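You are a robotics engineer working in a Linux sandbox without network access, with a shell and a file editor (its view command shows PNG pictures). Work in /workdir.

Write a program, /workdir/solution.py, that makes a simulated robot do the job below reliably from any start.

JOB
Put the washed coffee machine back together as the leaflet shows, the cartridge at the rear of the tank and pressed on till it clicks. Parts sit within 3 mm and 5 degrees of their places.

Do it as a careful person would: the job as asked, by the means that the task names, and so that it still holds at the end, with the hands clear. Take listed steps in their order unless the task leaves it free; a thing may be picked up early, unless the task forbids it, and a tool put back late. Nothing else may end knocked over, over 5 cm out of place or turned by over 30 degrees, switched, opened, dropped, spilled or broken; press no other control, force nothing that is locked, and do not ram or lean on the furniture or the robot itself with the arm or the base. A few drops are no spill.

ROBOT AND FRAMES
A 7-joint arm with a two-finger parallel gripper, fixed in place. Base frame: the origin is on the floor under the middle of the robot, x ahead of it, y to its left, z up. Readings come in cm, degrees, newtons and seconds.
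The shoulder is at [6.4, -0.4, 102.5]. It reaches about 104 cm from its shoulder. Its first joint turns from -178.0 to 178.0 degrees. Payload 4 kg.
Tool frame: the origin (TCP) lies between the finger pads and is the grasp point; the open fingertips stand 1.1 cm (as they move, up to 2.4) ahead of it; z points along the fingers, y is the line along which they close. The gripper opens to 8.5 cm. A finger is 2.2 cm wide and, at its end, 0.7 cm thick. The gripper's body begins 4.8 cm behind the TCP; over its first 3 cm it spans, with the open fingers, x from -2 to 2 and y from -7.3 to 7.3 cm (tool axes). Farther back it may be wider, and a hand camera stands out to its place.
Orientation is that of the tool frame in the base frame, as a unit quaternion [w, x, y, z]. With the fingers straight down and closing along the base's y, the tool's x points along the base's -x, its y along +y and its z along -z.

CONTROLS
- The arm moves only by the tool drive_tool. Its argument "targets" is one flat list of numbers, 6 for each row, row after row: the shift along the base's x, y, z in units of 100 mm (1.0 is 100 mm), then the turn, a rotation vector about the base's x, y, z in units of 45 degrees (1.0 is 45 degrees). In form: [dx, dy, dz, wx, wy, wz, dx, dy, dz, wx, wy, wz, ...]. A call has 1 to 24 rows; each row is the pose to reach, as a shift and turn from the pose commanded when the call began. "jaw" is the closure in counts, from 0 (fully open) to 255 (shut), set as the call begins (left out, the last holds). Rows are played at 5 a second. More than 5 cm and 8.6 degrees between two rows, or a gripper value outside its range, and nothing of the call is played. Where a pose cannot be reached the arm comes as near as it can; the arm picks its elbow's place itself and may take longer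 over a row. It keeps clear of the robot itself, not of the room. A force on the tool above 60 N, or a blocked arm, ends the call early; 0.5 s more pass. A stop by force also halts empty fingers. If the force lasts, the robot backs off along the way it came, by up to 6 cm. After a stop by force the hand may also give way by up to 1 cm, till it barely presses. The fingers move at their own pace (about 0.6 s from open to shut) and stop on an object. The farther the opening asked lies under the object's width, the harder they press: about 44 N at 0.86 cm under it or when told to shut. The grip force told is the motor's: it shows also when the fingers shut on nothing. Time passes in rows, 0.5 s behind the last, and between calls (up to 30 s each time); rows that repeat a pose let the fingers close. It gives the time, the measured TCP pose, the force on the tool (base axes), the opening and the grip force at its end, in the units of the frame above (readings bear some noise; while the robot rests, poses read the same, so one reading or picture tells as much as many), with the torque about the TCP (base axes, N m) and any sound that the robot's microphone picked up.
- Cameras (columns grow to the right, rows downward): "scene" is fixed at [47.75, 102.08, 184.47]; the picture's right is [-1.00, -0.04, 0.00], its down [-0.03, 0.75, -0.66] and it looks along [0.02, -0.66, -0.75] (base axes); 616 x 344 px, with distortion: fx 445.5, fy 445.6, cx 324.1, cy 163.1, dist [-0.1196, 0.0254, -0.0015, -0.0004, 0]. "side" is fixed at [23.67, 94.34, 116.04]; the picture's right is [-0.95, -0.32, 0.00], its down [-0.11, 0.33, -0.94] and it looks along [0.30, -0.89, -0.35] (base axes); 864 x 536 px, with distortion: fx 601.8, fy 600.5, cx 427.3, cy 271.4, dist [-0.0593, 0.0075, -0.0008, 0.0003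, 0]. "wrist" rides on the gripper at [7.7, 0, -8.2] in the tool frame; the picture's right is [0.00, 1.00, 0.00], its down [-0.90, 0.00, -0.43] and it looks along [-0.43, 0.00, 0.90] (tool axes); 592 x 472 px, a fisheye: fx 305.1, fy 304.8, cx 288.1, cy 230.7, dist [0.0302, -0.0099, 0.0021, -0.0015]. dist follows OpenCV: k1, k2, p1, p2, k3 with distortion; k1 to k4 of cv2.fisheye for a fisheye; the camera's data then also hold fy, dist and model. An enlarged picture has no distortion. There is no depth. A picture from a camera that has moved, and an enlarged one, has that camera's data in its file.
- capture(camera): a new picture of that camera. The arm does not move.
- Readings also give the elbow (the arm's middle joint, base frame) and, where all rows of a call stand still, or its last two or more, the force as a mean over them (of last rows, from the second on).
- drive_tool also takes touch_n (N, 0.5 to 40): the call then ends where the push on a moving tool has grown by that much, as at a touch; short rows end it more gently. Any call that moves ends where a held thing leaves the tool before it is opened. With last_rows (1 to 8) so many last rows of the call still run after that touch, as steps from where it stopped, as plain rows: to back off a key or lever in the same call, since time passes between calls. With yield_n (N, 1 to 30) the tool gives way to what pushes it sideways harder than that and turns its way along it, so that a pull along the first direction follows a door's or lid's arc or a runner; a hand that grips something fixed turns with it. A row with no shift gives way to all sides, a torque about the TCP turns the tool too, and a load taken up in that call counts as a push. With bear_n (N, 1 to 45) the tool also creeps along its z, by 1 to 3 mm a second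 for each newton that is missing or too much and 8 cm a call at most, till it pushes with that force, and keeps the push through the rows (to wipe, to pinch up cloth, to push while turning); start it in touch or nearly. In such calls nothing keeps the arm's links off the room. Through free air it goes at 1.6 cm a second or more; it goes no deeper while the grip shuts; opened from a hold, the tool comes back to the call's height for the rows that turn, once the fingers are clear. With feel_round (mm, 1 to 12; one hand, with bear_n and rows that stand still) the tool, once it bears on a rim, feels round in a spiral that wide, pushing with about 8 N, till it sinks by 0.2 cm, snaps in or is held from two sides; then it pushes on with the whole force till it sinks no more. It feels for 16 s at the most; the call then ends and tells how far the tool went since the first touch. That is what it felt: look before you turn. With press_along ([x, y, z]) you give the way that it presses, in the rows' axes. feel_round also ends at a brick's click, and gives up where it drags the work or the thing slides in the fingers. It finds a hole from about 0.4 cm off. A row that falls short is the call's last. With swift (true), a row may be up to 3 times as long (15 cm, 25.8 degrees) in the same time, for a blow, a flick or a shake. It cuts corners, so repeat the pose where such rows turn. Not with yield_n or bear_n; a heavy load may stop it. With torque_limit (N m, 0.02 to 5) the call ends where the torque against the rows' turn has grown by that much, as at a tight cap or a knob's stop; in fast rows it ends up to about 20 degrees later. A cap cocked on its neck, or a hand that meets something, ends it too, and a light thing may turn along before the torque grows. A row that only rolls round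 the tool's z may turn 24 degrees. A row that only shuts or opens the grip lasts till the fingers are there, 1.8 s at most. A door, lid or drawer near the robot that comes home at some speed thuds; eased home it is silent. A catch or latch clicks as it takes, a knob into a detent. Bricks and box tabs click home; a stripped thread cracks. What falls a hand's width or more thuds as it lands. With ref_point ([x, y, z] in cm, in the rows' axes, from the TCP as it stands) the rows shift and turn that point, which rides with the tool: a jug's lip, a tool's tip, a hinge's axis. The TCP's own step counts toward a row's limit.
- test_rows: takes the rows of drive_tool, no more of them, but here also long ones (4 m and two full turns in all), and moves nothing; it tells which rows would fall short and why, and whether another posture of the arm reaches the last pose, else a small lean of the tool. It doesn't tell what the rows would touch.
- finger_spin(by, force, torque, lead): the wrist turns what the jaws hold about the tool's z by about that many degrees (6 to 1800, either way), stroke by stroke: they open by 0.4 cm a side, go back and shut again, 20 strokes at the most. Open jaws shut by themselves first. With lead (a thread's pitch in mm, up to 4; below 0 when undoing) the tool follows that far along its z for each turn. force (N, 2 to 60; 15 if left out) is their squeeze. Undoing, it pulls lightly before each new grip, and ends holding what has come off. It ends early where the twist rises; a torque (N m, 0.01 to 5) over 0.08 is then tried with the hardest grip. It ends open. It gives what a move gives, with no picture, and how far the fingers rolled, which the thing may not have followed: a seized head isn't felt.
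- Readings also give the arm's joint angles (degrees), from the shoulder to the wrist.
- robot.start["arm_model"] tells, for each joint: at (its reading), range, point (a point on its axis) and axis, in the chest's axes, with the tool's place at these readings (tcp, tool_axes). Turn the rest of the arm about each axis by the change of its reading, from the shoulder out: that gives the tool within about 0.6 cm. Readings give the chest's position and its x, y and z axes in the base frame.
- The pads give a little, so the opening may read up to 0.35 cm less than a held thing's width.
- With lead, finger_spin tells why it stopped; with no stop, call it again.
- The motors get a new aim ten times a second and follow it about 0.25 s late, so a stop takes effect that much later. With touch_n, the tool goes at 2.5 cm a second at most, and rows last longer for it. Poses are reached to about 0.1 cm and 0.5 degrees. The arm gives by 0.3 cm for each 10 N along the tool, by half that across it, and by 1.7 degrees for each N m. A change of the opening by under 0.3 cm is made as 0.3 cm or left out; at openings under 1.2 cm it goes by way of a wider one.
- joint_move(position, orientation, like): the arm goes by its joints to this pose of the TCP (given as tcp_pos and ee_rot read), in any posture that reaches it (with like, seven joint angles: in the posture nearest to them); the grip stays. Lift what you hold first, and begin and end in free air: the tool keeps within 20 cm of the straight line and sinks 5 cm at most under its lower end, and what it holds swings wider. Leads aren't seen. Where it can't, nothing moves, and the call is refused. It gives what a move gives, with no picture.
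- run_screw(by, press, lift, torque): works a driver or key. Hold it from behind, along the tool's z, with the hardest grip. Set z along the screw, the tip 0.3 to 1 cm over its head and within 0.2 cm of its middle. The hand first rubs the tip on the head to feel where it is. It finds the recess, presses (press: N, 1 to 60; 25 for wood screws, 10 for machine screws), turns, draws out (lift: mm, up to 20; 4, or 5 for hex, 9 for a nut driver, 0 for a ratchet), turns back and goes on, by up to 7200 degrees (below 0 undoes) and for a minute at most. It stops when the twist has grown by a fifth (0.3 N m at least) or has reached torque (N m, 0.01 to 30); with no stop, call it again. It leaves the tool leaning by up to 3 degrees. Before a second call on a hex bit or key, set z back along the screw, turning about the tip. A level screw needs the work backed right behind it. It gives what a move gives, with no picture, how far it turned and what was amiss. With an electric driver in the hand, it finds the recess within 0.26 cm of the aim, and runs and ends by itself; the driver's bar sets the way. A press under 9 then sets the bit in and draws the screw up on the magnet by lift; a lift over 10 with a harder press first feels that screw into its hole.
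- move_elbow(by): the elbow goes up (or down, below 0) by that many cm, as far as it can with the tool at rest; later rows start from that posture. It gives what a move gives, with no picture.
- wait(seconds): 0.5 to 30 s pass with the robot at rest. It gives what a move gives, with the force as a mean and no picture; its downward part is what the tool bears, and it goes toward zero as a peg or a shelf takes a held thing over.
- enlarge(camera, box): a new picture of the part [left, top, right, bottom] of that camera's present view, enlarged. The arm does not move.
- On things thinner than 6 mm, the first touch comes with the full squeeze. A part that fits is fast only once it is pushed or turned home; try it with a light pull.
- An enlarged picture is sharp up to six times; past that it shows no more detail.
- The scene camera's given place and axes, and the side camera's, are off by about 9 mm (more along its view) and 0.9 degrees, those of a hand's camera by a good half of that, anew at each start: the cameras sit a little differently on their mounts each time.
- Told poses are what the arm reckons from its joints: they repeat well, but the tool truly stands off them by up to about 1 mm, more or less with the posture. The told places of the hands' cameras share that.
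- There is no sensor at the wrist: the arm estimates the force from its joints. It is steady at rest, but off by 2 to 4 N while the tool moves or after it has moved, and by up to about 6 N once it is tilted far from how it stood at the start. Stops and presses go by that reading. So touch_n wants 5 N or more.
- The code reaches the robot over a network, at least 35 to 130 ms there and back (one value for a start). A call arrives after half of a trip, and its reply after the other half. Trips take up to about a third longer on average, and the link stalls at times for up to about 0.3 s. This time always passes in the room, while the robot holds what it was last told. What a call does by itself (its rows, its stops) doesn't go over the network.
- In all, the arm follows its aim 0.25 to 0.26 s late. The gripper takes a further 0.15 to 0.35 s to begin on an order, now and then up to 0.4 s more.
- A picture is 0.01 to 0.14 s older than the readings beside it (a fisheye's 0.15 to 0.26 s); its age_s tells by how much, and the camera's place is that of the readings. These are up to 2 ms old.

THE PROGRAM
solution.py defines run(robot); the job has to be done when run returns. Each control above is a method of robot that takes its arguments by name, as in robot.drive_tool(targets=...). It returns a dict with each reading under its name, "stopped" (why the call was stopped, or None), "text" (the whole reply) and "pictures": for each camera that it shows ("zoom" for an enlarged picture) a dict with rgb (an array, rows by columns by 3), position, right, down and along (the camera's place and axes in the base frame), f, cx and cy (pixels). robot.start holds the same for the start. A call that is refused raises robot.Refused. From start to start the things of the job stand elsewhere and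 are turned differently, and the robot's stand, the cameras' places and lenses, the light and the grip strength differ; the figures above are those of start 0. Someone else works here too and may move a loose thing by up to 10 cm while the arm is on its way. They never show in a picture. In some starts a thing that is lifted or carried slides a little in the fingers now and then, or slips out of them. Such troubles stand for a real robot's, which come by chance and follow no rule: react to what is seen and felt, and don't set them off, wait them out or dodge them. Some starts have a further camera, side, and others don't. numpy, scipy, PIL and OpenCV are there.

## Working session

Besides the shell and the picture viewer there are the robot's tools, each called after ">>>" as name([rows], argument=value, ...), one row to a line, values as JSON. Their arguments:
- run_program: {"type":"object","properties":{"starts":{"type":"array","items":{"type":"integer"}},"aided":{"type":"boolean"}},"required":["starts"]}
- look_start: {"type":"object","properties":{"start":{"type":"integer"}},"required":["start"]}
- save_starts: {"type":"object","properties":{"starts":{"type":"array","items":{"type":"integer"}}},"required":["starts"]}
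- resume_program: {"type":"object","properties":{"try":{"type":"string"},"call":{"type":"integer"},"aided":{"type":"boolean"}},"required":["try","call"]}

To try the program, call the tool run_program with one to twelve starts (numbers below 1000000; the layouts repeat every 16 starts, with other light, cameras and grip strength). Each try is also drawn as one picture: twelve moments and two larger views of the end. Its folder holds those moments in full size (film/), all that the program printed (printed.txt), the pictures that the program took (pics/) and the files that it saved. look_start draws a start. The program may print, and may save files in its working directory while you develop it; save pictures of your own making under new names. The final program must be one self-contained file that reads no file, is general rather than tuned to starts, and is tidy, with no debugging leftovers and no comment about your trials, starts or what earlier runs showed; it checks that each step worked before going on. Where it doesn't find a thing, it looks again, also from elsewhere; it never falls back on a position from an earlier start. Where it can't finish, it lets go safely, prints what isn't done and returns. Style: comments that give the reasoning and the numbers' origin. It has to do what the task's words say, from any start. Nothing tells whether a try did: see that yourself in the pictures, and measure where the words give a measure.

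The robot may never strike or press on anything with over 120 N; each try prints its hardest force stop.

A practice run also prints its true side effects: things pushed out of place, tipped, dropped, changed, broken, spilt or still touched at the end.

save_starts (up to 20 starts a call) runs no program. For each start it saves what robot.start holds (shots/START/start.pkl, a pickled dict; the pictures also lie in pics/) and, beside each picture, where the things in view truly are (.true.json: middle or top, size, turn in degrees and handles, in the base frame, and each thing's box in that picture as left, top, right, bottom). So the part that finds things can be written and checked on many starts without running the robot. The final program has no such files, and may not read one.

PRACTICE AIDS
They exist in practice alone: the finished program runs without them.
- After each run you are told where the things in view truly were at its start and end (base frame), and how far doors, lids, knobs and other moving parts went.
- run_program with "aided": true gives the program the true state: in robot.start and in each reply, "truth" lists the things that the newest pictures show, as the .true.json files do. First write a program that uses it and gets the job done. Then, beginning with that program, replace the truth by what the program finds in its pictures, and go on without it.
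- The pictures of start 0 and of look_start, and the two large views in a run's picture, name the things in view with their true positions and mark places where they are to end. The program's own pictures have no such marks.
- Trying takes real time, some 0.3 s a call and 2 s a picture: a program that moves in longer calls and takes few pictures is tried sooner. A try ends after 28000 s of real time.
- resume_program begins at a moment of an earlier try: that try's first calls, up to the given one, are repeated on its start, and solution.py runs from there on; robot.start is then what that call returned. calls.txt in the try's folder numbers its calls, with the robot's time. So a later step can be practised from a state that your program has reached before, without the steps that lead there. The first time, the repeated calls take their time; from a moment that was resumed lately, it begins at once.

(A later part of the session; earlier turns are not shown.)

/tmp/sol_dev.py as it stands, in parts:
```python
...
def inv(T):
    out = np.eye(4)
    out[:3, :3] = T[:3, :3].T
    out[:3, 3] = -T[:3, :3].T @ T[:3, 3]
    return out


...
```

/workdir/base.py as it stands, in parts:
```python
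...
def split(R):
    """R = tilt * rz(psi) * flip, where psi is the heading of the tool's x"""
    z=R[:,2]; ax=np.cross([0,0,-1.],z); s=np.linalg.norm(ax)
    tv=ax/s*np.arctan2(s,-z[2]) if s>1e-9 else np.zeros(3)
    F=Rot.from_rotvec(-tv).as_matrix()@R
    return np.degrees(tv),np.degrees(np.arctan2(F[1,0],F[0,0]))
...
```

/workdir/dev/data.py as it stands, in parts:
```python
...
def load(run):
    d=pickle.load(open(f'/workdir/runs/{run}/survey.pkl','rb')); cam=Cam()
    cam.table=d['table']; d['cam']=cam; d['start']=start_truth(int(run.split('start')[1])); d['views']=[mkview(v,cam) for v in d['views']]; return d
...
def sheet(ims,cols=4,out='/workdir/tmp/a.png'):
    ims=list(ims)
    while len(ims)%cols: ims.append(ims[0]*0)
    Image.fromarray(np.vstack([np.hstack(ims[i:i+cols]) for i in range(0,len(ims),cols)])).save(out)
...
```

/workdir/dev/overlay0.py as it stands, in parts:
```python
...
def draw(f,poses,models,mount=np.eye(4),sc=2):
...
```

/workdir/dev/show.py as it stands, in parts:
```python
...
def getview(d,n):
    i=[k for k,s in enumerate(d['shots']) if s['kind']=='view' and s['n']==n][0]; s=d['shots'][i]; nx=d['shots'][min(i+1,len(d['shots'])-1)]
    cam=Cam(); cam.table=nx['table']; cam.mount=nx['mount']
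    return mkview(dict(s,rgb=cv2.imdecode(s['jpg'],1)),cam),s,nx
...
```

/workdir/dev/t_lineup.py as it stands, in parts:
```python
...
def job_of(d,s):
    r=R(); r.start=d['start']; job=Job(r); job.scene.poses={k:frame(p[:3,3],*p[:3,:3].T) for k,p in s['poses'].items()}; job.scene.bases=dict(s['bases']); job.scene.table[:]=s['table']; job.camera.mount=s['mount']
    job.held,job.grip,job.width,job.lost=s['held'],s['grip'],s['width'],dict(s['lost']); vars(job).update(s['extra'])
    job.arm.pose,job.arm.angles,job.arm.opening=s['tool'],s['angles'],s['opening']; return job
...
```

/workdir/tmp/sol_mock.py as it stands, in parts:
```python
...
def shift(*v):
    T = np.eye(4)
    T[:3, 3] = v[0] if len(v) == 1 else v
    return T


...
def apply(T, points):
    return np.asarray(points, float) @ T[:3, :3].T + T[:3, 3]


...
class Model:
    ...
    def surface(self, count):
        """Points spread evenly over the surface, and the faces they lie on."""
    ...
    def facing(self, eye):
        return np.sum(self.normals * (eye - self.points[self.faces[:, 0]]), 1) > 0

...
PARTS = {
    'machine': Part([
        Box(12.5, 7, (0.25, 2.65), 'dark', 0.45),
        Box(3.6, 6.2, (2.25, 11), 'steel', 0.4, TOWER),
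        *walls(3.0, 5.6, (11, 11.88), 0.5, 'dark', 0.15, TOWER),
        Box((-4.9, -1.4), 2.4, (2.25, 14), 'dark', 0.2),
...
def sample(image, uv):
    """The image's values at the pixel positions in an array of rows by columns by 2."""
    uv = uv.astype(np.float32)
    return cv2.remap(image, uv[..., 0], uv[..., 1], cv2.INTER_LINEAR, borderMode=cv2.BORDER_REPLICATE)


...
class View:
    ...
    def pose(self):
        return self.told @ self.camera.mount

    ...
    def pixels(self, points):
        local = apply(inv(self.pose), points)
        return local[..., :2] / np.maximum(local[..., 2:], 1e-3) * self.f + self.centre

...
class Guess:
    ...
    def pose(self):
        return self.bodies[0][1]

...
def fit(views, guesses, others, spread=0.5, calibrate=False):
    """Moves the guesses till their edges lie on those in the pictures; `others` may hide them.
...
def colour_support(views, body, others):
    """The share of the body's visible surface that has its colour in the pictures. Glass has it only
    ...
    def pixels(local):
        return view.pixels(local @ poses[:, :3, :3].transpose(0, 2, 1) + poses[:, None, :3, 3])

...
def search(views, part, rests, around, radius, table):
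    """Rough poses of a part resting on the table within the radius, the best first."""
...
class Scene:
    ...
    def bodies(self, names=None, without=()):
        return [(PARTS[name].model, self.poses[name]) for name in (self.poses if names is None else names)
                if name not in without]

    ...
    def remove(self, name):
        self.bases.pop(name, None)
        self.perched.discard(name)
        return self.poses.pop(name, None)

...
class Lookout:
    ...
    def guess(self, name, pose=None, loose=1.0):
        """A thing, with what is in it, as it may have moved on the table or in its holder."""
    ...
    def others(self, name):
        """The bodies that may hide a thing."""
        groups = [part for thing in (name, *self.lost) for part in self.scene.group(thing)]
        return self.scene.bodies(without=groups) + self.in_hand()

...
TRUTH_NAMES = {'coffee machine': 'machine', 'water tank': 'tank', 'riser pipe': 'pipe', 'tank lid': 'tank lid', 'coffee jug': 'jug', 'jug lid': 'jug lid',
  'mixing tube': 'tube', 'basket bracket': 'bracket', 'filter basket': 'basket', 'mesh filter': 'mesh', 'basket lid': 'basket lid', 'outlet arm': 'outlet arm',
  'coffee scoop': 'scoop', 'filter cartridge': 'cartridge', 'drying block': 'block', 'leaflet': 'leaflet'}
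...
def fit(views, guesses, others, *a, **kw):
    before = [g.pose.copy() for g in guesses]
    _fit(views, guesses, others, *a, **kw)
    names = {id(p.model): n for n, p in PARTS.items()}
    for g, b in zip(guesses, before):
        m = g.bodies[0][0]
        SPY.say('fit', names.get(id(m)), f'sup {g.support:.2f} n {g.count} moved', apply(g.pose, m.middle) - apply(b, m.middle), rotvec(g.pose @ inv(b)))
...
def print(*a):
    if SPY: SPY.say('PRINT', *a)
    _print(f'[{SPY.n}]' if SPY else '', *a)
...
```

```bash
cd /workdir && grep -n "jug:" runs/028_start1119/log.txt | cut -c1-220 | head -30; cat dev/t_track.py
```

```text
114:[  35   61.2]  < find True jug: d[0.01 0.14 0.  ] yaw -0.1 tilt 0.0/0 (1.4s)
746:[ 220  461.1]   < refit 0.12336570622687246 jug: d[-0.05  0.17  0.01] yaw 0.2 tilt 0.0/0 (0.1s)
759:[ 223  467.2]  < refit 0.029551276646699 jug: d[-0.07  0.15  0.01] yaw 0.2 tilt 0.0/0 (0.1s)
765:[ 225  470.5]  < refit 0.05467794446030694 jug: d[-0.05  0.19  0.01] yaw 0.3 tilt 0.0/0 (0.1s)
773:[ 229  476.7]  < refit_held True jug: d[-0.1   0.14  0.02] yaw 0.0 tilt 0.1/0 (0.1s)
774:[ 229  476.7] < take jug: d[-0.1   0.14  0.02] yaw 0.0 tilt 0.1/0; machine: d[0.24 0.26 0.03] yaw 0.1 tilt 0.0/0 (2.0s)
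798:[ 240  517.2]   < refit_held True jug: d[-0.09  0.06 -0.06] yaw -0.0 tilt 0.1/0 (0.1s)
803:[ 240  517.2]  < line_up None jug: d[-0.09  0.06 -0.06] yaw -0.0 tilt 0.1/0; machine: d[-0.    0.07  0.03] yaw -0.0 tilt 0.0/0 (0.2s)
812:[ 245  527.6] < put jug: d[-0.27 -0.05 -2.14] yaw -0.0 tilt 0.0/0; machine: d[-0.    0.07  0.03] yaw -0.0 tilt 0.0/0 (17.0s)
819:[ 246  527.6]   < settle 0.7970298243100449 jug: d[-0.18 -0.03  0.06] yaw 0.5 tilt 0.0/0 (0.1s)
822:[ 246  527.6]  < measure (np.float64(0.7970298243100449), np.True_) jug: d[-0.18 -0.03  0.06] yaw 0.5 tilt 0.0/0 (0.2s)
823:[ 246  527.6] < sits True jug: d[-0.18 -0.03  0.06] yaw 0.5 tilt 0.0/0 (0.2s)
1954:[ 602 1252.1]   < settle 0.7809356539408883 jug: d[-0.11 -0.03  0.06] yaw -0.1 tilt 0.0/0 (0.1s)
1957:[ 602 1252.1]  < measure (np.float64(0.7809356539408883), np.False_) jug: d[-0.11 -0.03  0.06] yaw -0.1 tilt 0.0/0 (0.2s)
"""t_track RUN word : the truth of a thing whenever it changes"""
import sys
from t_lineup import *
d=pickle.load(open('/workdir/runs/%s/shots.pkl'%sys.argv[1],'rb'))
last=None
for n in sorted(d['shots']) if isinstance(d['shots'],dict) else [s['n'] for s in d['shots']]:
    v,s,nx=getview(d,n)
    now={k:(tuple(np.round(t['centre'],1).tolist()),t.get('yaw'),t.get('tilt')) for k,t in s['things'].items() if any(w in k for w in sys.argv[2:]) and k in s['fresh']}
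    if now and now!=last: print(n,s['held'],now); last=now
```

```bash
cd /workdir/dev && python3 t_track.py 028_start1119 "coffee jug" machine | cut -c1-170 | head -30; cd ..; python3 dev/show.py 028_start1115 151 155 159 162 171 174 192 198 -c 4 -s 440 -p
```

```text
3 None {'coffee machine': ((79.1, 16.9, 82.5), -1.0, 0), 'coffee jug': ((70.8, -21.0, 78.0), -67.0, 0)}
229 jug {'coffee machine': ((79.1, 16.9, 82.5), -1.0, 0), 'coffee jug': ((70.9, -21.0, 78.8), -66.0, 0)}
237 jug {'coffee machine': ((79.1, 16.9, 82.5), -1.0, 0), 'coffee jug': ((86.1, 16.4, 114.8), -4.0, 17)}
238 jug {'coffee machine': ((79.1, 16.9, 82.5), -1.0, 0), 'coffee jug': ((86.0, 16.3, 114.7), -4.0, 17)}
240 jug {'coffee machine': ((79.1, 16.9, 82.5), -1.0, 0), 'coffee jug': ((86.2, 16.9, 82.8), -1.0, 0)}
246 None {'coffee machine': ((79.1, 16.9, 82.5), -1.0, 0), 'coffee jug': ((86.1, 16.9, 80.6), -2.0, 0)}
277 None {'coffee machine': ((79.1, 16.9, 82.5), -1.0, 0), 'coffee jug': ((86.2, 17.0, 80.6), 6.0, 0)}Traceback (most recent call last):
  File "/workdir/dev/t_track.py", line 7, in <module>
    v,s,nx=getview(d,n)
           ~~~~~~~^^^^^
  File "/workdir/dev/show.py", line 9, in getview
    i=[k for k,s in enumerate(d['shots']) if s['kind']=='view' and s['n']==n][0]; s=d['shots'][i]; nx=d['shots'][min(i+1,len(d['shots'])-1)]
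      ~~~~~~~~~~~~~~~~~~~~~~~~~~~~~~~~~~~~~~~~~~~~~~~~~~~~~~~~~~~~~~~~~~~~~~~^^^
IndexError: list index out of range
```

View /workdir/tmp/a.png

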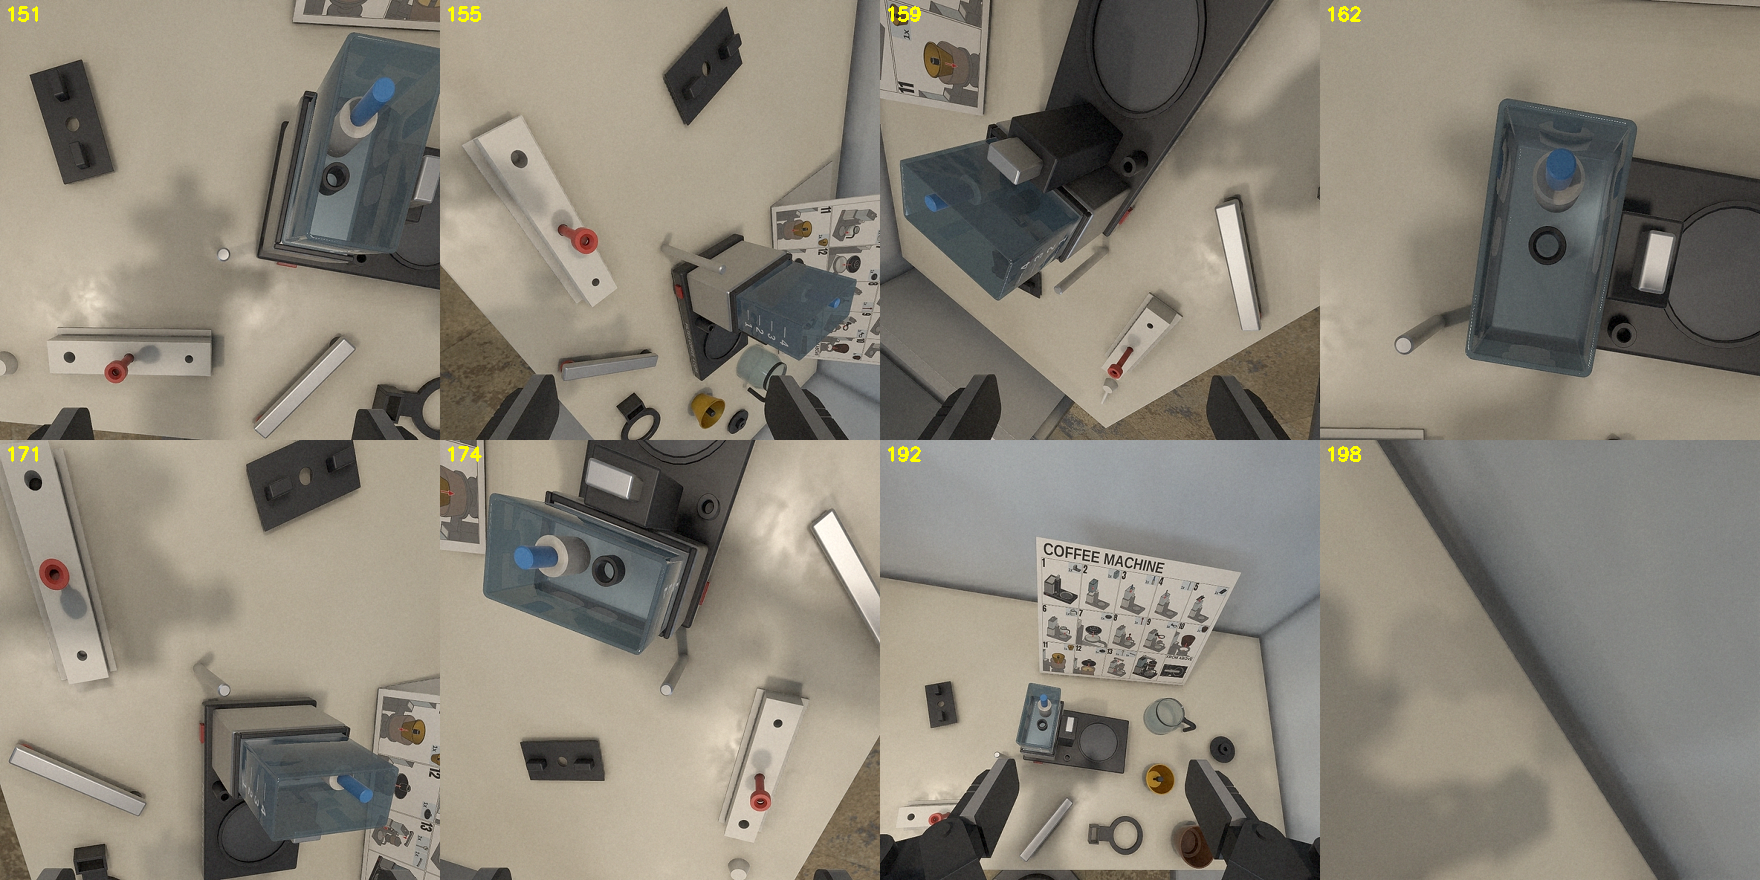

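```bash
cd /workdir && W=200 ./lg 028_start1119 246 280 'fit |view|travel' | head -70
```

```text
[ 246 527.6] > measure jug
[ 246 527.6] > settle jug
[ 246 527.6] < settle 0.7970298243100449 jug: d[-0.18 -0.03 0.06] yaw 0.5 tilt 0.0/0 (0.1s)
[ 246 527.6] < measure (np.float64(0.7970298243100449), np.True_) jug: d[-0.18 -0.03 0.06] yaw 0.5 tilt 0.0/0 (0.2s)
[ 246 527.6] < sits True jug: d[-0.18 -0.03 0.06] yaw 0.5 tilt 0.0/0 (0.2s)
[ 246 527.6] > take jug lid
[ 246 527.6] > next_step
[ 246 527.6] < next_step t[30 c0.2] machine[30 c0.8] grips [-0.74 0. 1.81]a90w3.2/c1.3 (0.2s)
[ 247 529.8] . drive 4 [82.75 16.29 96.1 ] F [ 0.1 -0.6 -0.5] w 7.92 q [ 9 61 -2 25 -5 75 18] 
[ 248 533.9] . joint 0 [ 72.46 -37.7 90.99] F [ 0.7 0.9 -0.5] w 7.92 q [-22 53 2 56 21 48 -46] 
[ 249 535.9] . drive 5 {'jaw': 129} [ 72.48 -37.67 91. ] F [ 0.81 0.93 -0.53] w 4.19 q [-22 53 2 56 21 48 -46] 
[ 252 540.3] . drive 4 {'touch_n': 12.0} [ 72.54 -37.67 83.06] F [-0.2 -1. -0.2] w 4.19 q [-21 58 5 60 22 39 -50] 
[ 254 543.5] . drive 12 {'touch_n': 7.0} [ 73.54 -39.15 80.11] F [ 0.2 0.9 -0.7] w 4.19 q [-22 62 5 56 21 39 -50] 
[ 256 546.3] . drive 10 {'touch_n': 7.0} [ 74.16 -40.22 77.88] F [ 0. -0.1 -0.6] w 4.19 q [-22 66 5 52 20 40 -50] 
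[ 257 548.3] . drive 5 {'jaw': 195} [ 74.15 -40.22 77.9 ] F [-0.13 -0.19 -0.47] w 3.08 q [-22 66 5 52 20 40 -50] 
[ 258 549.7] . drive 4 [ 74.11 -40.18 79.03] F [-0.3 -0.9 -0.2] w 3.08 q [-22 65 4 52 20 41 -49] 
[ 259 549.7] > refit_held
[ 259 549.7] < refit_held True jug lid: d[0.01 0.04 0.04] yaw 0.0 tilt 0.1/0 (0.1s)
[ 259 549.7] < take jug lid: d[0.01 0.04 0.04] yaw 0.0 tilt 0.1/0; machine: d[-0. 0.07 0.03] yaw -0.0 tilt 0.0/0 (1.0s)
[ 259 549.7] > put jug lid
[ 259 549.7] > next_step
[ 259 549.7] < next_step machine[29 c0.8] grips [-0.74 -0.02 1.83]a90w3.1/c0.0 (0.1s)
[ 260 551.5] . drive 2 [ 74.08 -40.21 82.56] F [ 1. 0.1 -1.2] w 3.08 q [-23 62 2 51 21 44 -48] 
[ 261 554.2] . joint 0 [ 77.03 -22.9 84.74] F [ 0.9 -0.3 -0.4] w 3.08 q [-15 55 -1 61 12 43 -23] 
[ 262 556.4] . joint 0 [79.66 -7.3 86.71] F [-0.7 0.9 -1. ] w 3.08 q [-7 53 -1 61 -1 44 5] 
[ 263 558.0] . drive 3 [79.72 -7.29 92.02] F [0.3 0.2 0.1] w 3.08 q [-7 50 -1 57 -1 51 5] 
[ 264 559.6] . joint 0 [80.87 -0.55 91.43] F [ 0.1 -0.3 0.4] w 3.08 q [-3 52 -1 55 -6 52 16] 
[ 265 561.1] . drive 3 [80.83 -0.6 97.91] F [ 0.2 -0.7 -0.1] w 3.08 q [-3 49 0 47 -6 62 15] 
[ 266 563.6] . joint 0 [83.81 16.63 91.46] F [-1.8 0. -0.3] w 3.08 q [ 5 59 -1 41 -20 58 46] 
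[ 269 565.5] . drive 3 {'touch_n': 12.0} [83.78 16.54 89.89] F [-0.3 0.8 1.7] w 3.08 q [ 4 60 -2 42 -20 56 47] 
[ 269 565.5] > line_up jug lid
[ 270 565.5] > refit_held
[ 270 565.5] < refit_held True jug lid: d[ 0.03 -0. -0.01] yaw 0.0 tilt 0.1/0 (0.1s)
[ 270 565.5] < line_up None jug lid: d[ 0.03 -0. -0.01] yaw 0.0 tilt 0.1/0; machine: d[0.03 0.04 0.03] yaw 0.1 tilt 0.0/0 (0.2s)
[ 271 567.0] . drive 3 [83.74 16.68 89.81] F [-0.4 0.3 0.9] w 3.08 q [ 4 60 -2 43 -20 55 48] 
[ 271 567.0] > lower jug lid
[ 272 569.2] . drive 8 {'touch_n': 7.0} [83.8 16.54 88.46] F [ 0.2 -0.7 2.9] w 3.08 q [ 4 60 -2 44 -20 53 47] 
[ 273 571.5] . drive 9 {'touch_n': 7.0} [83.82 16.66 88.33] F [-0.6 -0.1 0.1] w 3.08 q [ 4 60 -2 44 -20 53 48] TOUCH@9
[ 274 589.1] . drive 8 {'bear_n': 9, 'press_along': [0, 0, -1], 'feel_round': 4} [84.13 16.6 87.65] F [-1.87 -1.33 7.99] w 3.04 q [ 2 63 -5 41 -20 56 52] 
[ 274 589.1] < lower 0 (0.0s)
[ 274 589.1] > let_go
[ 275 592.0] . drive 5 {'jaw': 141} [84.11 16.6 87.65] F [0.67 0.39 0.61] w 3.83 q [ 2 63 -5 41 -20 56 52] 
[ 276 593.8] . drive 6 [82.99 15.29 89.48] F [-2. 0. 0.4] w 3.83 q [ 1 60 -5 44 -20 56 53] 
[ 276 593.8] < put jug lid: d[ 0.03 0.06 -2.07] yaw 0.0 tilt 0.0/0; machine: d[0.03 0.04 0.03] yaw 0.1 tilt 0.0/0 (2.2s)
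[ 276 593.8] > sits jug lid
[ 277 593.8] > measure jug lid
[ 277 593.8] > settle jug lid
[ 277 593.8] < settle 0.86122533057518 jug lid: d[0.06 0.05 0.03] yaw 0.0 tilt 0.0/0 (0.1s)
[ 277 593.8] < measure (np.float64(0.86122533057518), np.True_) jug lid: d[0.06 0.05 0.03] yaw 0.0 tilt 0.0/0 (0.1s)
[ 277 593.8] < sits True jug lid: d[0.06 0.05 0.03] yaw 0.0 tilt 0.0/0 (0.2s)
[ 277 593.8] > take tube
[ 277 593.8] > next_step
[ 277 593.8] < next_step block[30 c0.3] machine[30f1.0 c1.5] grips [-0.83 0. 7.86]a90w2.2/c0.7 (0.7s)
[ 278 596.6] . drive 5 [ 82.96 15.35 103.08] F [-1.4 -0.8 0.4] w 3.83 q [ 2 58 -4 22 -18 78 44] 
[ 279 603.6] . joint 0 [ 46.75 31.6 100.18] F [ 0.5 2.3 -1.1] w 3.83 q [ 54 19 2 99 33 49 -76] 
[ 280 605.6] . drive 5 {'jaw': 159} [ 46.75 31.6 100.09] F [ 0.53 2.18 -0.82] w 3.24 q [ 54 20 2 99 33 49 -76] 
```

```bash
cd /workdir/dev && cat > t_p1115.py <<'EOF'
from t_lineup import *
d=pickle.load(open('/workdir/runs/028_start1115/shots.pkl','rb'))
part=PARTS['pipe']; model=part.model
def V(ns):
    vs=[getview(d,n) for n in ns]; job=job_of(d,vs[-1][1]); views=[v for v,_,_ in vs]
    for v in views: v.camera=job.camera
    return job,views
true=shift(39.3,49.1,74.0)
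ims=[]
for ns in ([151],[151,155,159],[168,171,174],[155],[159],[162],[168],[171],[174]):
    job,views=V(ns); job.scene.remove('pipe'); others=job.others('pipe')
    g=job.guess('pipe',shift(39.3,49.1,job.scene.height)); fit(views,[g],others,0.3)
    print(ns,'sup %.2f n %d col %.2f'%(g.support,g.count,colour_support(views,g.bodies[0],others)),g.pose[:3,3])
    if len(ns)==1:
        v=views[0]; pts,face=model.surface(300); seen=model.facing(apply(inv(g.pose),v.pose[:3,3]))[face]
        print('   tone',np.percentile(sample(v.tone,v.pixels(apply(g.pose,pts[seen]))[None])[0],[20,50,80],axis=0).T.round(3).tolist())
    else:
        for v in views: v.known,v.maps=others,{}
        r=search(views,part,part.rests,true[:3,3],24,job.scene.table)
        print('   rank',[i for i,p in enumerate(r) if np.linalg.norm(apply(p,model.middle)-apply(true,model.middle))<1.5][:4],len(r))
job,views=V([195,198]); p=getview(d,198)[2]['poses'].get('pipe'); print(apply(inv(job.scene.table),apply(p,model.points)).round(1)[[0,-1]])
g=job.guess('pipe',p); fit(views,[g],job.others('pipe'),0.3); print(g.support,g.count,colour_support(views,g.bodies[0],job.others('pipe')))
sheet([draw(v,g.bodies) for v in views],2)
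EOF
python3 t_p1115.py
```

```text
[151] sup 0.54 n 17 col 0.73 [39.35 49.04 74.  ]
   tone [[-0.327, -0.014, 0.119], [-0.032, -0.027, -0.017], [0.043, 0.076, 0.084]]
[151, 155, 159] sup 0.66 n 110 col 0.24 [39.13 49.22 74.  ]
   rank [0, 6, 10] 150
[168, 171, 174] sup 0.69 n 96 col 0.27 [39.35 49.08 74.  ]
   rank [0, 3, 7] 146
[155] sup 0.61 n 47 col 0.31 [39.26 49.26 74.  ]
   tone [[-0.381, -0.297, -0.271], [-0.009, -0.0, 0.007], [-0.005, 0.005, 0.021]]
[159] sup 0.70 n 46 col 0.14 [39.36 48.77 74.  ]
   tone [[-0.464, -0.328, -0.166], [-0.008, -0.002, 0.006], [-0.01, -0.002, 0.009]]
[162] sup 0.77 n 53 col 0.33 [39.37 49.06 74.  ]
   tone [[-0.663, -0.496, -0.34], [-0.021, -0.007, 0.004], [-0.007, 0.006, 0.028]]
[168] sup 0.51 n 17 col 0.70 [39.4  49.04 74.  ]
   tone [[-0.289, -0.046, 0.389], [-0.035, -0.027, -0.018], [0.052, 0.086, 0.091]]
[171] sup 0.57 n 40 col 0.16 [39.33 49.1  74.  ]
   tone [[-0.281, -0.245, -0.208], [-0.004, 0.002, 0.008], [-0.003, 0.003, 0.01]]
[174] sup 0.66 n 39 col 0.31 [39.37 49.02 74.  ]
   tone [[-0.693, -0.565, -0.432], [-0.024, -0.01, -0.0], [-0.003, 0.008, 0.022]]
[[ 60.3 -21.3   0.6]
 [ 60.3  -9.6   0.6]]
0.5622953244955609 306 0.791881846213663
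```

```bash
cd /workdir/dev && python3 t_track.py 028_start1119 "jug" | cut -c1-170 | sed -n 5,16p; cd ..; for f in runs/02[3-8]_*/log.txt; do awk -v f=$f '/> lower /{n=$NF; if ($(NF-1)!="lower") n=$(NF-1)" "$NF} /feel_round/{print f, n}' $f; done | awk '{print $2,$3}' | sort | uniq -c; ls runs/02[3-8]_*/log.txt | wc -l; python3 dev/show.py 028_start1119 246 270 277 -c 3 -s 592
```

```text
240 jug {'coffee jug': ((86.2, 16.9, 82.8), -1.0, 0), 'jug lid': ((74.4, -40.6, 75.1), -56.0, 0)}
246 None {'coffee jug': ((86.1, 16.9, 80.6), -2.0, 0), 'jug lid': ((74.4, -40.6, 75.1), -56.0, 0)}
259 jug lid {'coffee jug': ((86.1, 16.9, 80.6), -2.0, 0), 'jug lid': ((74.3, -40.6, 76.2), -56.0, 0)}
267 jug lid {'coffee jug': ((86.1, 16.9, 80.6), -2.0, 0), 'jug lid': ((84.2, 16.9, 88.7), 47.0, 0)}
270 jug lid {'coffee jug': ((86.1, 16.9, 80.6), -2.0, 0), 'jug lid': ((84.1, 16.8, 87.1), 48.0, 0)}
277 None {'coffee jug': ((86.2, 17.0, 80.6), 6.0, 0), 'jug lid': ((84.2, 16.7, 85.0), 48.0, 0)}
307 None {'coffee jug': ((86.2, 17.0, 80.6), 6.0, 0), 'jug lid': ((84.2, 16.8, 85.0), 48.0, 0)}
      1 basket lid
      2 bracket 
     22 cartridge 
      2 jug lid
      3 outlet arm
     20 scoop 
      6 tank 
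      1 tank lid
      1 tube 
52Traceback (most recent call last):
  File "/workdir/dev/t_track.py", line 7, in <module>
    v,s,nx=getview(d,n)
           ~~~~~~~^^^^^
  File "/workdir/dev/show.py", line 9, in getview
    i=[k for k,s in enumerate(d['shots']) if s['kind']=='view' and s['n']==n][0]; s=d['shots'][i]; nx=d['shots'][min(i+1,len(d['shots'])-1)]
      ~~~~~~~~~~~~~~~~~~~~~~~~~~~~~~~~~~~~~~~~~~~~~~~~~~~~~~~~~~~~~~~~~~~~~~~^^^
IndexError: list index out of range
```

View /workdir/tmp/a.png

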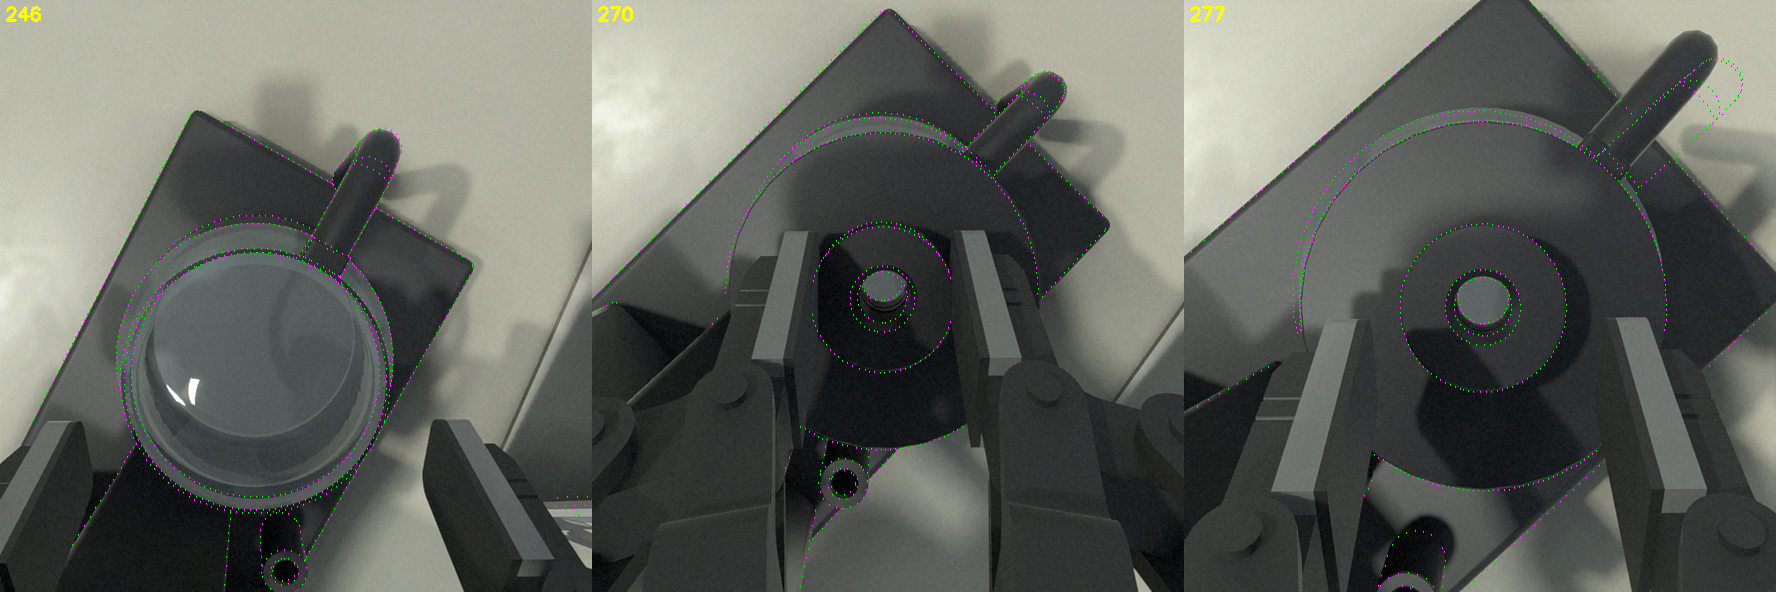

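```bash
cd /workdir/dev && cat > t_falls.py <<'EOF'
"""where slipped parts came to rest, against where the hand was"""
from t_lineup import *
for run in sorted(glob.glob('/workdir/runs/01[67]_*')+glob.glob('/workdir/runs/02[3-9]_*')+glob.glob('/workdir/runs/03*')):
    if not os.path.exists(run+'/shots.pkl'): continue
    L=open(run+'/log.txt').read().split('\n'); ev=[(int(l[1:5]),re.search('the (.*) has slipped',l)[1]) for l in L if 'PRINT' in l and 'slipped' in l]
    if not ev: continue
    d=pickle.load(open(run+'/shots.pkl','rb'))
    for n,name in ev:
        prev=[s for s in d['shots'] if s['n']<n and s['held']==name]
        if not prev: continue
        l=[l for l in L if l.startswith('[%4d'%n) and '. drive' in l][0]; tcp=np.array(re.search(r'\} \[([^\]]*)\]',l)[1].split(),float)
        T=inv(prev[-1]['table']); after=[t['centre'] for s in d['shots'] if s['n']>n for k,t in s['things'].items() if k in s['fresh'] and TRUTH_NAMES.get(k)==name]
        a=apply(T,tcp); b=apply(T,after[0]) if after else np.full(3,np.nan)
        print(run[-13:],f'{name:11} hand h {a[2]:4.0f} from edge {a[1]+35:3.0f} | moved {np.linalg.norm((b-a)[:2]):4.0f} z {b[2]:4.1f}',flush=True)
EOF
python3 t_falls.py | sort -k2,2 -k3,3 | cut -c1-100
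```

```text
Traceback (most recent call last):
  File "/workdir/dev/t_falls.py", line 11, in <module>
    l=[l for l in L if l.startswith('[%4d'%n) and '. drive' in l][0]; tcp=np.array(re.search(r'\} \[([^\]]*)\]',l)[1].split(),float)
      ~~~~~~~~~~~~~~~~~~~~~~~~~~~~~~~~~~~~~~~~~~~~~~~~~~~~~~~~~~~^^^
IndexError: list index out of range
```

```bash
cd /workdir/dev && sed -i "s/l=\[l for l in L if l.startswith('\[%4d'%n) and '. drive' in l\]\[0\]; tcp=.*/l=[l for l in L if re.match(r'.{14} *\\\\. drive',l) and int(l[1:5])<=n][-1]; tcp=np.array(re.search(r' \\\\[([-0-9. ]*)\\\\] F',l)[1].split(),float)/" t_falls.py && sed -n 11p t_falls.py && python3 t_falls.py | sort -k2,2 -k3,3 | cut -c1-100
```

```text
        l=[l for l in L if re.match(r'.{14} *\. drive',l) and int(l[1:5])<=n][-1]; tcp=np.array(re.search(r' \[([-0-9. ]*)\] F',l)[1].split(),float)
s/017_start12 basket      hand h   19 from edge   5 | moved    4 z  3.1
023_start1023 basket lid  hand h   13 from edge  22 | moved    1 z  1.9
024_start1041 basket lid  hand h   12 from edge  16 | moved    2 z  1.9
ns/016_start1 basket lid  hand h   28 from edge  12 | moved    9 z  1.9
025_start1043 bracket     hand h   12 from edge   7 | moved    5 z  1.2
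028_start1114 bracket     hand h   20 from edge  12 | moved    3 z  1.4
023_start1015 cartridge   hand h   11 from edge  14 | moved   11 z  1.3
025_start1047 cartridge   hand h   11 from edge  14 | moved    8 z  1.4
025_start1049 cartridge   hand h   24 from edge  42 | moved   11 z  1.2
025_start1055 cartridge   hand h   15 from edge  22 | moved    2 z  4.5
028_start1111 cartridge   hand h   11 from edge  14 | moved    1 z  1.2
028_start1114 cartridge   hand h   14 from edge  25 | moved    4 z  1.3
ns/016_start1 cartridge   hand h   24 from edge  17 | moved   38 z  1.3
ns/016_start1 cartridge   hand h   30 from edge  47 | moved    5 z  1.3
023_start1009 jug         hand h   23 from edge  30 | moved    3 z  4.0
023_start1030 jug         hand h   24 from edge  32 | moved    4 z  3.9
025_start1044 jug         hand h   16 from edge  32 | moved    2 z  4.1
ns/016_start1 jug         hand h   24 from edge  26 | moved    4 z  4.0
023_start1034 jug lid     hand h    9 from edge  33 | moved    1 z  1.1
025_start1047 jug lid     hand h    8 from edge  34 | moved    0 z  1.2
028_start1111 outlet arm  hand h   16 from edge   3 | moved   13 z -73.0
028_start1117 outlet arm  hand h   24 from edge  19 | moved   12 z  1.1
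028_start1117 outlet arm  hand h   24 from edge  29 | moved    9 z  1.2
028_start1115 pipe        hand h   38 from edge  24 | moved    0 z  5.8
ns/016_start7 pipe        hand h   35 from edge   9 | moved   25 z  0.7
024_start1041 scoop       hand h    9 from edge   9 | moved   38 z -69.0
s/017_start11 scoop       hand h   34 from edge  11 | moved   33 z -73.3
023_start1027 tank        hand h   26 from edge  34 | moved    3 z  5.0
025_start1042 tank        hand h   14 from edge  47 | moved    0 z  5.0
028_start1110 tank        hand h   12 from edge  15 | moved    6 z  5.0
028_start1110 tank        hand h   23 from edge  41 | moved    2 z  5.0
028_start1116 tank        hand h   27 from edge  31 | moved    6 z  5.0
s/017_start11 tank        hand h   29 from edge  29 | moved    1 z  5.0
s/017_start12 tank        hand h   28 from edge  31 | moved    2 z  5.1
024_start1041 tank lid    hand h   24 from edge  27 | moved    3 z  1.2
028_start1111 tank lid    hand h   23 from edge  21 | moved    4 z  1.1
s/017_start12 tank lid    hand h   32 from edge  19 | moved    4 z  1.3
```

```bash
cd /workdir && W=210 ./lg 028_start1117 488 545 'fit |view|travel|next_step$' | grep -v "> " | head -70
```

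```text
[ 488 959.3] . joint 0 [74.64 25.38 94.12] F [0. 0.5 1.2] w 8.53 q [ 20 63 3 22 -3 87 -88] 
[ 489 961.5] . drive 5 {'jaw': 159} [74.65 25.4 94.21] F [-0.17 0.11 0.99] w 3.2 q [ 20 64 3 19 -3 90 -88] 
[ 492 967.2] . drive 5 {'touch_n': 12.0} [76.97 26.28 83.08] F [0.3 0.2 1.4] w 3.2 q [ 21 71 3 23 -4 78 -88] 
[ 494 970.5] . drive 12 {'touch_n': 7.0} [77.64 26.43 79.58] F [-0.5 0.8 0.8] w 3.2 q [ 21 75 4 21 -3 76 -88] 
[ 496 973.2] . drive 10 {'touch_n': 7.0} [77.91 26.59 77.11] F [0. 0.7 1. ] w 3.2 q [ 20 78 3 18 -4 76 -88] 
[ 497 975.3] . drive 5 {'jaw': 225} [77.91 26.59 77.13] F [0.02 0.67 1.14] w 2.31 q [ 20 78 3 18 -4 76 -88] 
[ 498 976.7] . drive 4 [77.96 26.61 78.31] F [ 0.1 0.6 -1.1] w 2.31 q [ 20 78 4 16 -4 78 -88] 
[ 499 976.7] < refit_held True outlet arm: d[ 0.15 -0.01 0.02] yaw -0.4 tilt 7.7/0 (0.0s)
[ 499 976.7] < take outlet arm: d[ 0.15 -0.01 0.02] yaw -0.4 tilt 7.7/0; machine: d[0.04 0.06 0.03] yaw 0.4 tilt 0.0/0 (2.9s)
[ 499 976.7] < next_step machine[0 c0.1] grips [6.79 0.04 0.7 ]a90w2.3/c0.0 (0.0s)
[ 500 979.1] . drive 6 [73.58 25.02 96.86] F [ 0. 0.8 -0.2] w 2.31 q [ 21 61 4 21 -4 91 -88] 
[ 501 982.4] . joint 0 [72.23 19.31 98.21] F [-0.5 0.1 -0.7] w 0.99 q [ 16 55 -1 31 1 88 -46] the held thing left the tool; the commanded pose is now the measured one [('heard', 'thud')]
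[ 501 982.4] PRINT HEARD 501 thud outlet arm
[ 502 984.4] . drive 5 {'jaw': 177} [72.23 19.31 98.19] F [-0.39 0.28 -0.48] w 2.58 q [ 16 55 -1 31 1 88 -46] 
[ 502 984.4] <! put Trouble('the outlet arm has slipped out of the fingers')
[ 502 984.4] PRINT Trying again: the outlet arm has slipped out of the fingers.
[ 503 987.2] . joint 0 [ 66.69 18.21 110.51] F [ 0.3 0.4 -0.2] w 2.58 q [17 39 0 41 2 89 -7] 
[ 504 989.5] . drive 5 {'jaw': 0} [ 66.7 18.21 110.47] F [ 0.34 0.42 -0.17] w 8.47 q [17 39 0 41 2 89 -8] 
[ 505 990.3] . drive 1 {'touch_n': 12.0} [ 66.7 18.21 110.47] F [ 0.3 0.4 -0.2] w 8.47 q [17 39 0 41 2 89 -8] 
[ 506 990.3] < find_in_holder False (0.2s)
[ 506 990.3] < find True outlet arm: d[0.02 0.09 0.03] yaw 0.4 tilt 180.0/180 (0.4s)
[ 507 994.6] . joint 0 [64.37 26.73 93.16] F [ 1.1 -0.1 1. ] w 8.47 q [39 36 2 92 52 36 -3] 
[ 508 995.5] . drive 1 {'touch_n': 12.0} [64.5 26.75 93.28] F [ 1. -0.2 0.9] w 8.47 q [39 36 1 91 51 37 -2] 
[ 510 1001.3] . joint 0 [68.77 33.11 94.45] F [0.2 0.6 0.1] w 8.47 q [ 41 56 3 43 29 75 -97] 
[ 511 1002.1] . drive 1 {'touch_n': 12.0} [68.7 33.06 94.37] F [-0.2 0.6 0.3] w 8.47 q [ 41 56 3 44 29 75 -97] 
[ 512 1002.1] < find True outlet arm: d[-0.04 0.14 0.03] yaw 0.0 tilt 180.0/180 (0.5s)
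[ 513 1009.1] . joint 0 [70.49 28.63 92.35] F [1.2 0.2 0.3] w 8.47 q [35 54 0 50 29 69 9] 
[ 514 1009.9] . drive 1 {'touch_n': 12.0} [70.51 28.65 92.39] F [1.2 0.2 0.3] w 8.47 q [35 54 0 50 29 69 9] 
[ 515 1009.9] < tell_ends None outlet arm: d[-0.03 0.15 0.03] yaw 0.3 tilt 180.0/180 (0.3s)
[ 515 1009.9] < next_step t[51r14 c9.8] t[70 c2.2] grips [1.72 0. 1.01]a90w2.2/c4.0 (2.9s)
[ 516 1014.3] . drive 3 [70.52 28.67 97.83] F [ 0.7 0.6 -0.3] w 8.47 q [35 52 -1 43 28 77 13] 
[ 517 1019.4] . joint 0 [74.76 37.28 92.54] F [ 0.3 -0.2 -0.5] w 8.47 q [ 30 48 2 67 0 28 -69] 
[ 518 1024.3] . joint 0 [80.42 27.36 97.64] F [-0.7 0.4 -0.1] w 8.47 q [ 20 44 -4 91 -24 -21 -149] 
[ 519 1026.9] . drive 5 {'jaw': 159} [80.42 27.37 97.62] F [-0.69 0.41 -0.19] w 3.23 q [ 20 44 -4 91 -24 -21 -149] 
[ 521 1034.8] . drive 7 {'touch_n': 12.0} [76.93 25.87 80.67] F [-0.8 0.6 0.1] w 3.23 q [ 21 55 -3 92 -23 -20 -150] 
[ 523 1038.0] . drive 12 {'touch_n': 7.0} [79.43 26.42 78.45] F [ 0.4 -0.1 -0.9] w 3.23 q [ 21 60 -2 86 -24 -19 -149] 
[ 525 1040.9] . drive 10 {'touch_n': 7.0} [81.35 26.9 76.99] F [-1.4 0.1 0.5] w 3.23 q [ 22 63 -1 81 -25 -16 -148] 
[ 526 1042.7] . drive 5 {'jaw': 225} [81.36 26.91 77.03] F [-1.27 0.09 0.64] w 2.31 q [ 22 63 -1 81 -25 -16 -148] 
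[ 527 1044.1] . drive 4 [81.34 26.92 78.21] F [-1. 0. -1.4] w 2.31 q [ 22 62 0 81 -26 -15 -148] 
[ 528 1044.1] < refit_held True outlet arm: d[-0.53 0.6 0.02] yaw -9.8 tilt 171.0/178 (0.2s)
[ 528 1044.1] < take outlet arm: d[-0.53 0.6 0.02] yaw -9.8 tilt 171.0/178; machine: d[0.04 0.06 0.03] yaw 0.4 tilt 0.0/0 (3.7s)
[ 528 1044.1] < next_step t[70 c2.3] grips [ 1.69 -0.01 0.92]a90w2.3/c0.0 (2.3s)
[ 529 1048.9] . drive 6 [84.87 28.35 96.7 ] F [-0.7 0.3 -2.6] w 2.31 q [ 22 49 0 80 -26 -15 -149] 
[ 530 1054.1] . joint 0 [73.48 32.13 93.97] F [ 0.5 0.5 -0.7] w 2.31 q [ 34 46 0 100 -36 -37 -70] 
[ 531 1059.6] . joint 0 [62.37 35.57 91.24] F [ 0.4 0. -0.7] w 2.28 q [ 53 49 1 107 -63 -56 23] 
[ 533 1065.5] . drive 6 {'touch_n': 12.0} [62.35 35.65 78.87] F [ 0.4 -0.1 -1.1] w 2.28 q [ 54 66 2 103 -57 -62 10] 
[ 534 1065.5] < refit_held True outlet arm: d[-0.77 -0.66 -0.72] yaw 18.0 tilt 52.9/61 (0.2s)
[ 534 1065.5] < line_up None outlet arm: d[-0.77 -0.66 -0.72] yaw 18.0 tilt 52.9/61; pipe: d[0.17 0.11 0.03] yaw 0.0 tilt 0.0/0 (0.2s)
[ 535 1067.3] . drive 4 [62.5 35.66 79.71] F [ 0.2 0.2 -1.7] w 2.21 q [ 51 60 0 103 -60 -54 17] 
[ 536 1067.3] < refit_held True outlet arm: d[ 0.05 -0.05 2.26] yaw 0.0 tilt 60.2/45 (0.0s)
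[ 536 1067.3] < line_up None outlet arm: d[ 0.05 -0.05 2.26] yaw 0.0 tilt 60.2/45; pipe: d[0.17 0.11 0.03] yaw 0.0 tilt 0.0/0 (0.0s)
[ 537 1068.7] . drive 3 [62.53 35.57 79.7 ] F [ 0.2 0.5 -1.2] w 2.21 q [ 51 60 0 103 -60 -54 17] 
[ 538 1070.2] . drive 5 {'touch_n': 7.0} [62.55 35.7 79.7 ] F [-0.2 0.1 -0.5] w 2.21 q [ 51 60 0 102 -60 -54 17] TOUCH@4
[ 538 1070.2] < lower 1.2505908221748712 (0.0s)
[ 539 1071.4] . drive 3 {'touch_n': 20} [62.47 35.61 79.66] F [0.5 1.2 1. ] w 2.21 q [ 51 60 0 103 -60 -54 17] 
[ 539 1071.4] <! put Trouble('the outlet arm stops 1.3 cm short')
[ 539 1071.4] PRINT Trying again: the outlet arm stops 1.3 cm short.
[ 540 1073.6] . drive 5 [62.44 35.5 92.92] F [-0.5 0.3 -1.2] w 2.21 q [ 52 43 1 104 -72 -47 35] 
[ 541 1076.6] . joint 0 [62.37 44.65 97.97] F [-0.8 0.6 0.2] w 1.05 q [ 54 36 10 98 -68 -18 40] the held thing left the tool; the commanded pose is now the measured one 
[ 542 1078.6] . drive 5 {'jaw': 177} [62.38 44.63 97.82] F [-0.8 0.56 -0.26] w 2.65 q [ 54 36 9 98 -68 -18 39] 
[ 542 1078.6] PRINT Trying again: the outlet arm has slipped out of the fingers.
[ 543 1084.3] . joint 0 [ 45.27 19.84 112.66] F [-0.5 0.8 -0.1] w 2.65 q [27 9 1 83 -1 77 4] 
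[ 544 1086.7] . drive 5 {'jaw': 0} [ 45.27 19.86 112.66] F [-0.48 0.66 -0.07] w 8.47 q [27 9 1 83 -1 77 4] 
[ 545 1087.5] . drive 1 {'touch_n': 12.0} [ 45.27 19.86 112.66] F [-0.5 0.7 -0.1] w 8.47 q [27 9 1 83 -1 77 4] 
```

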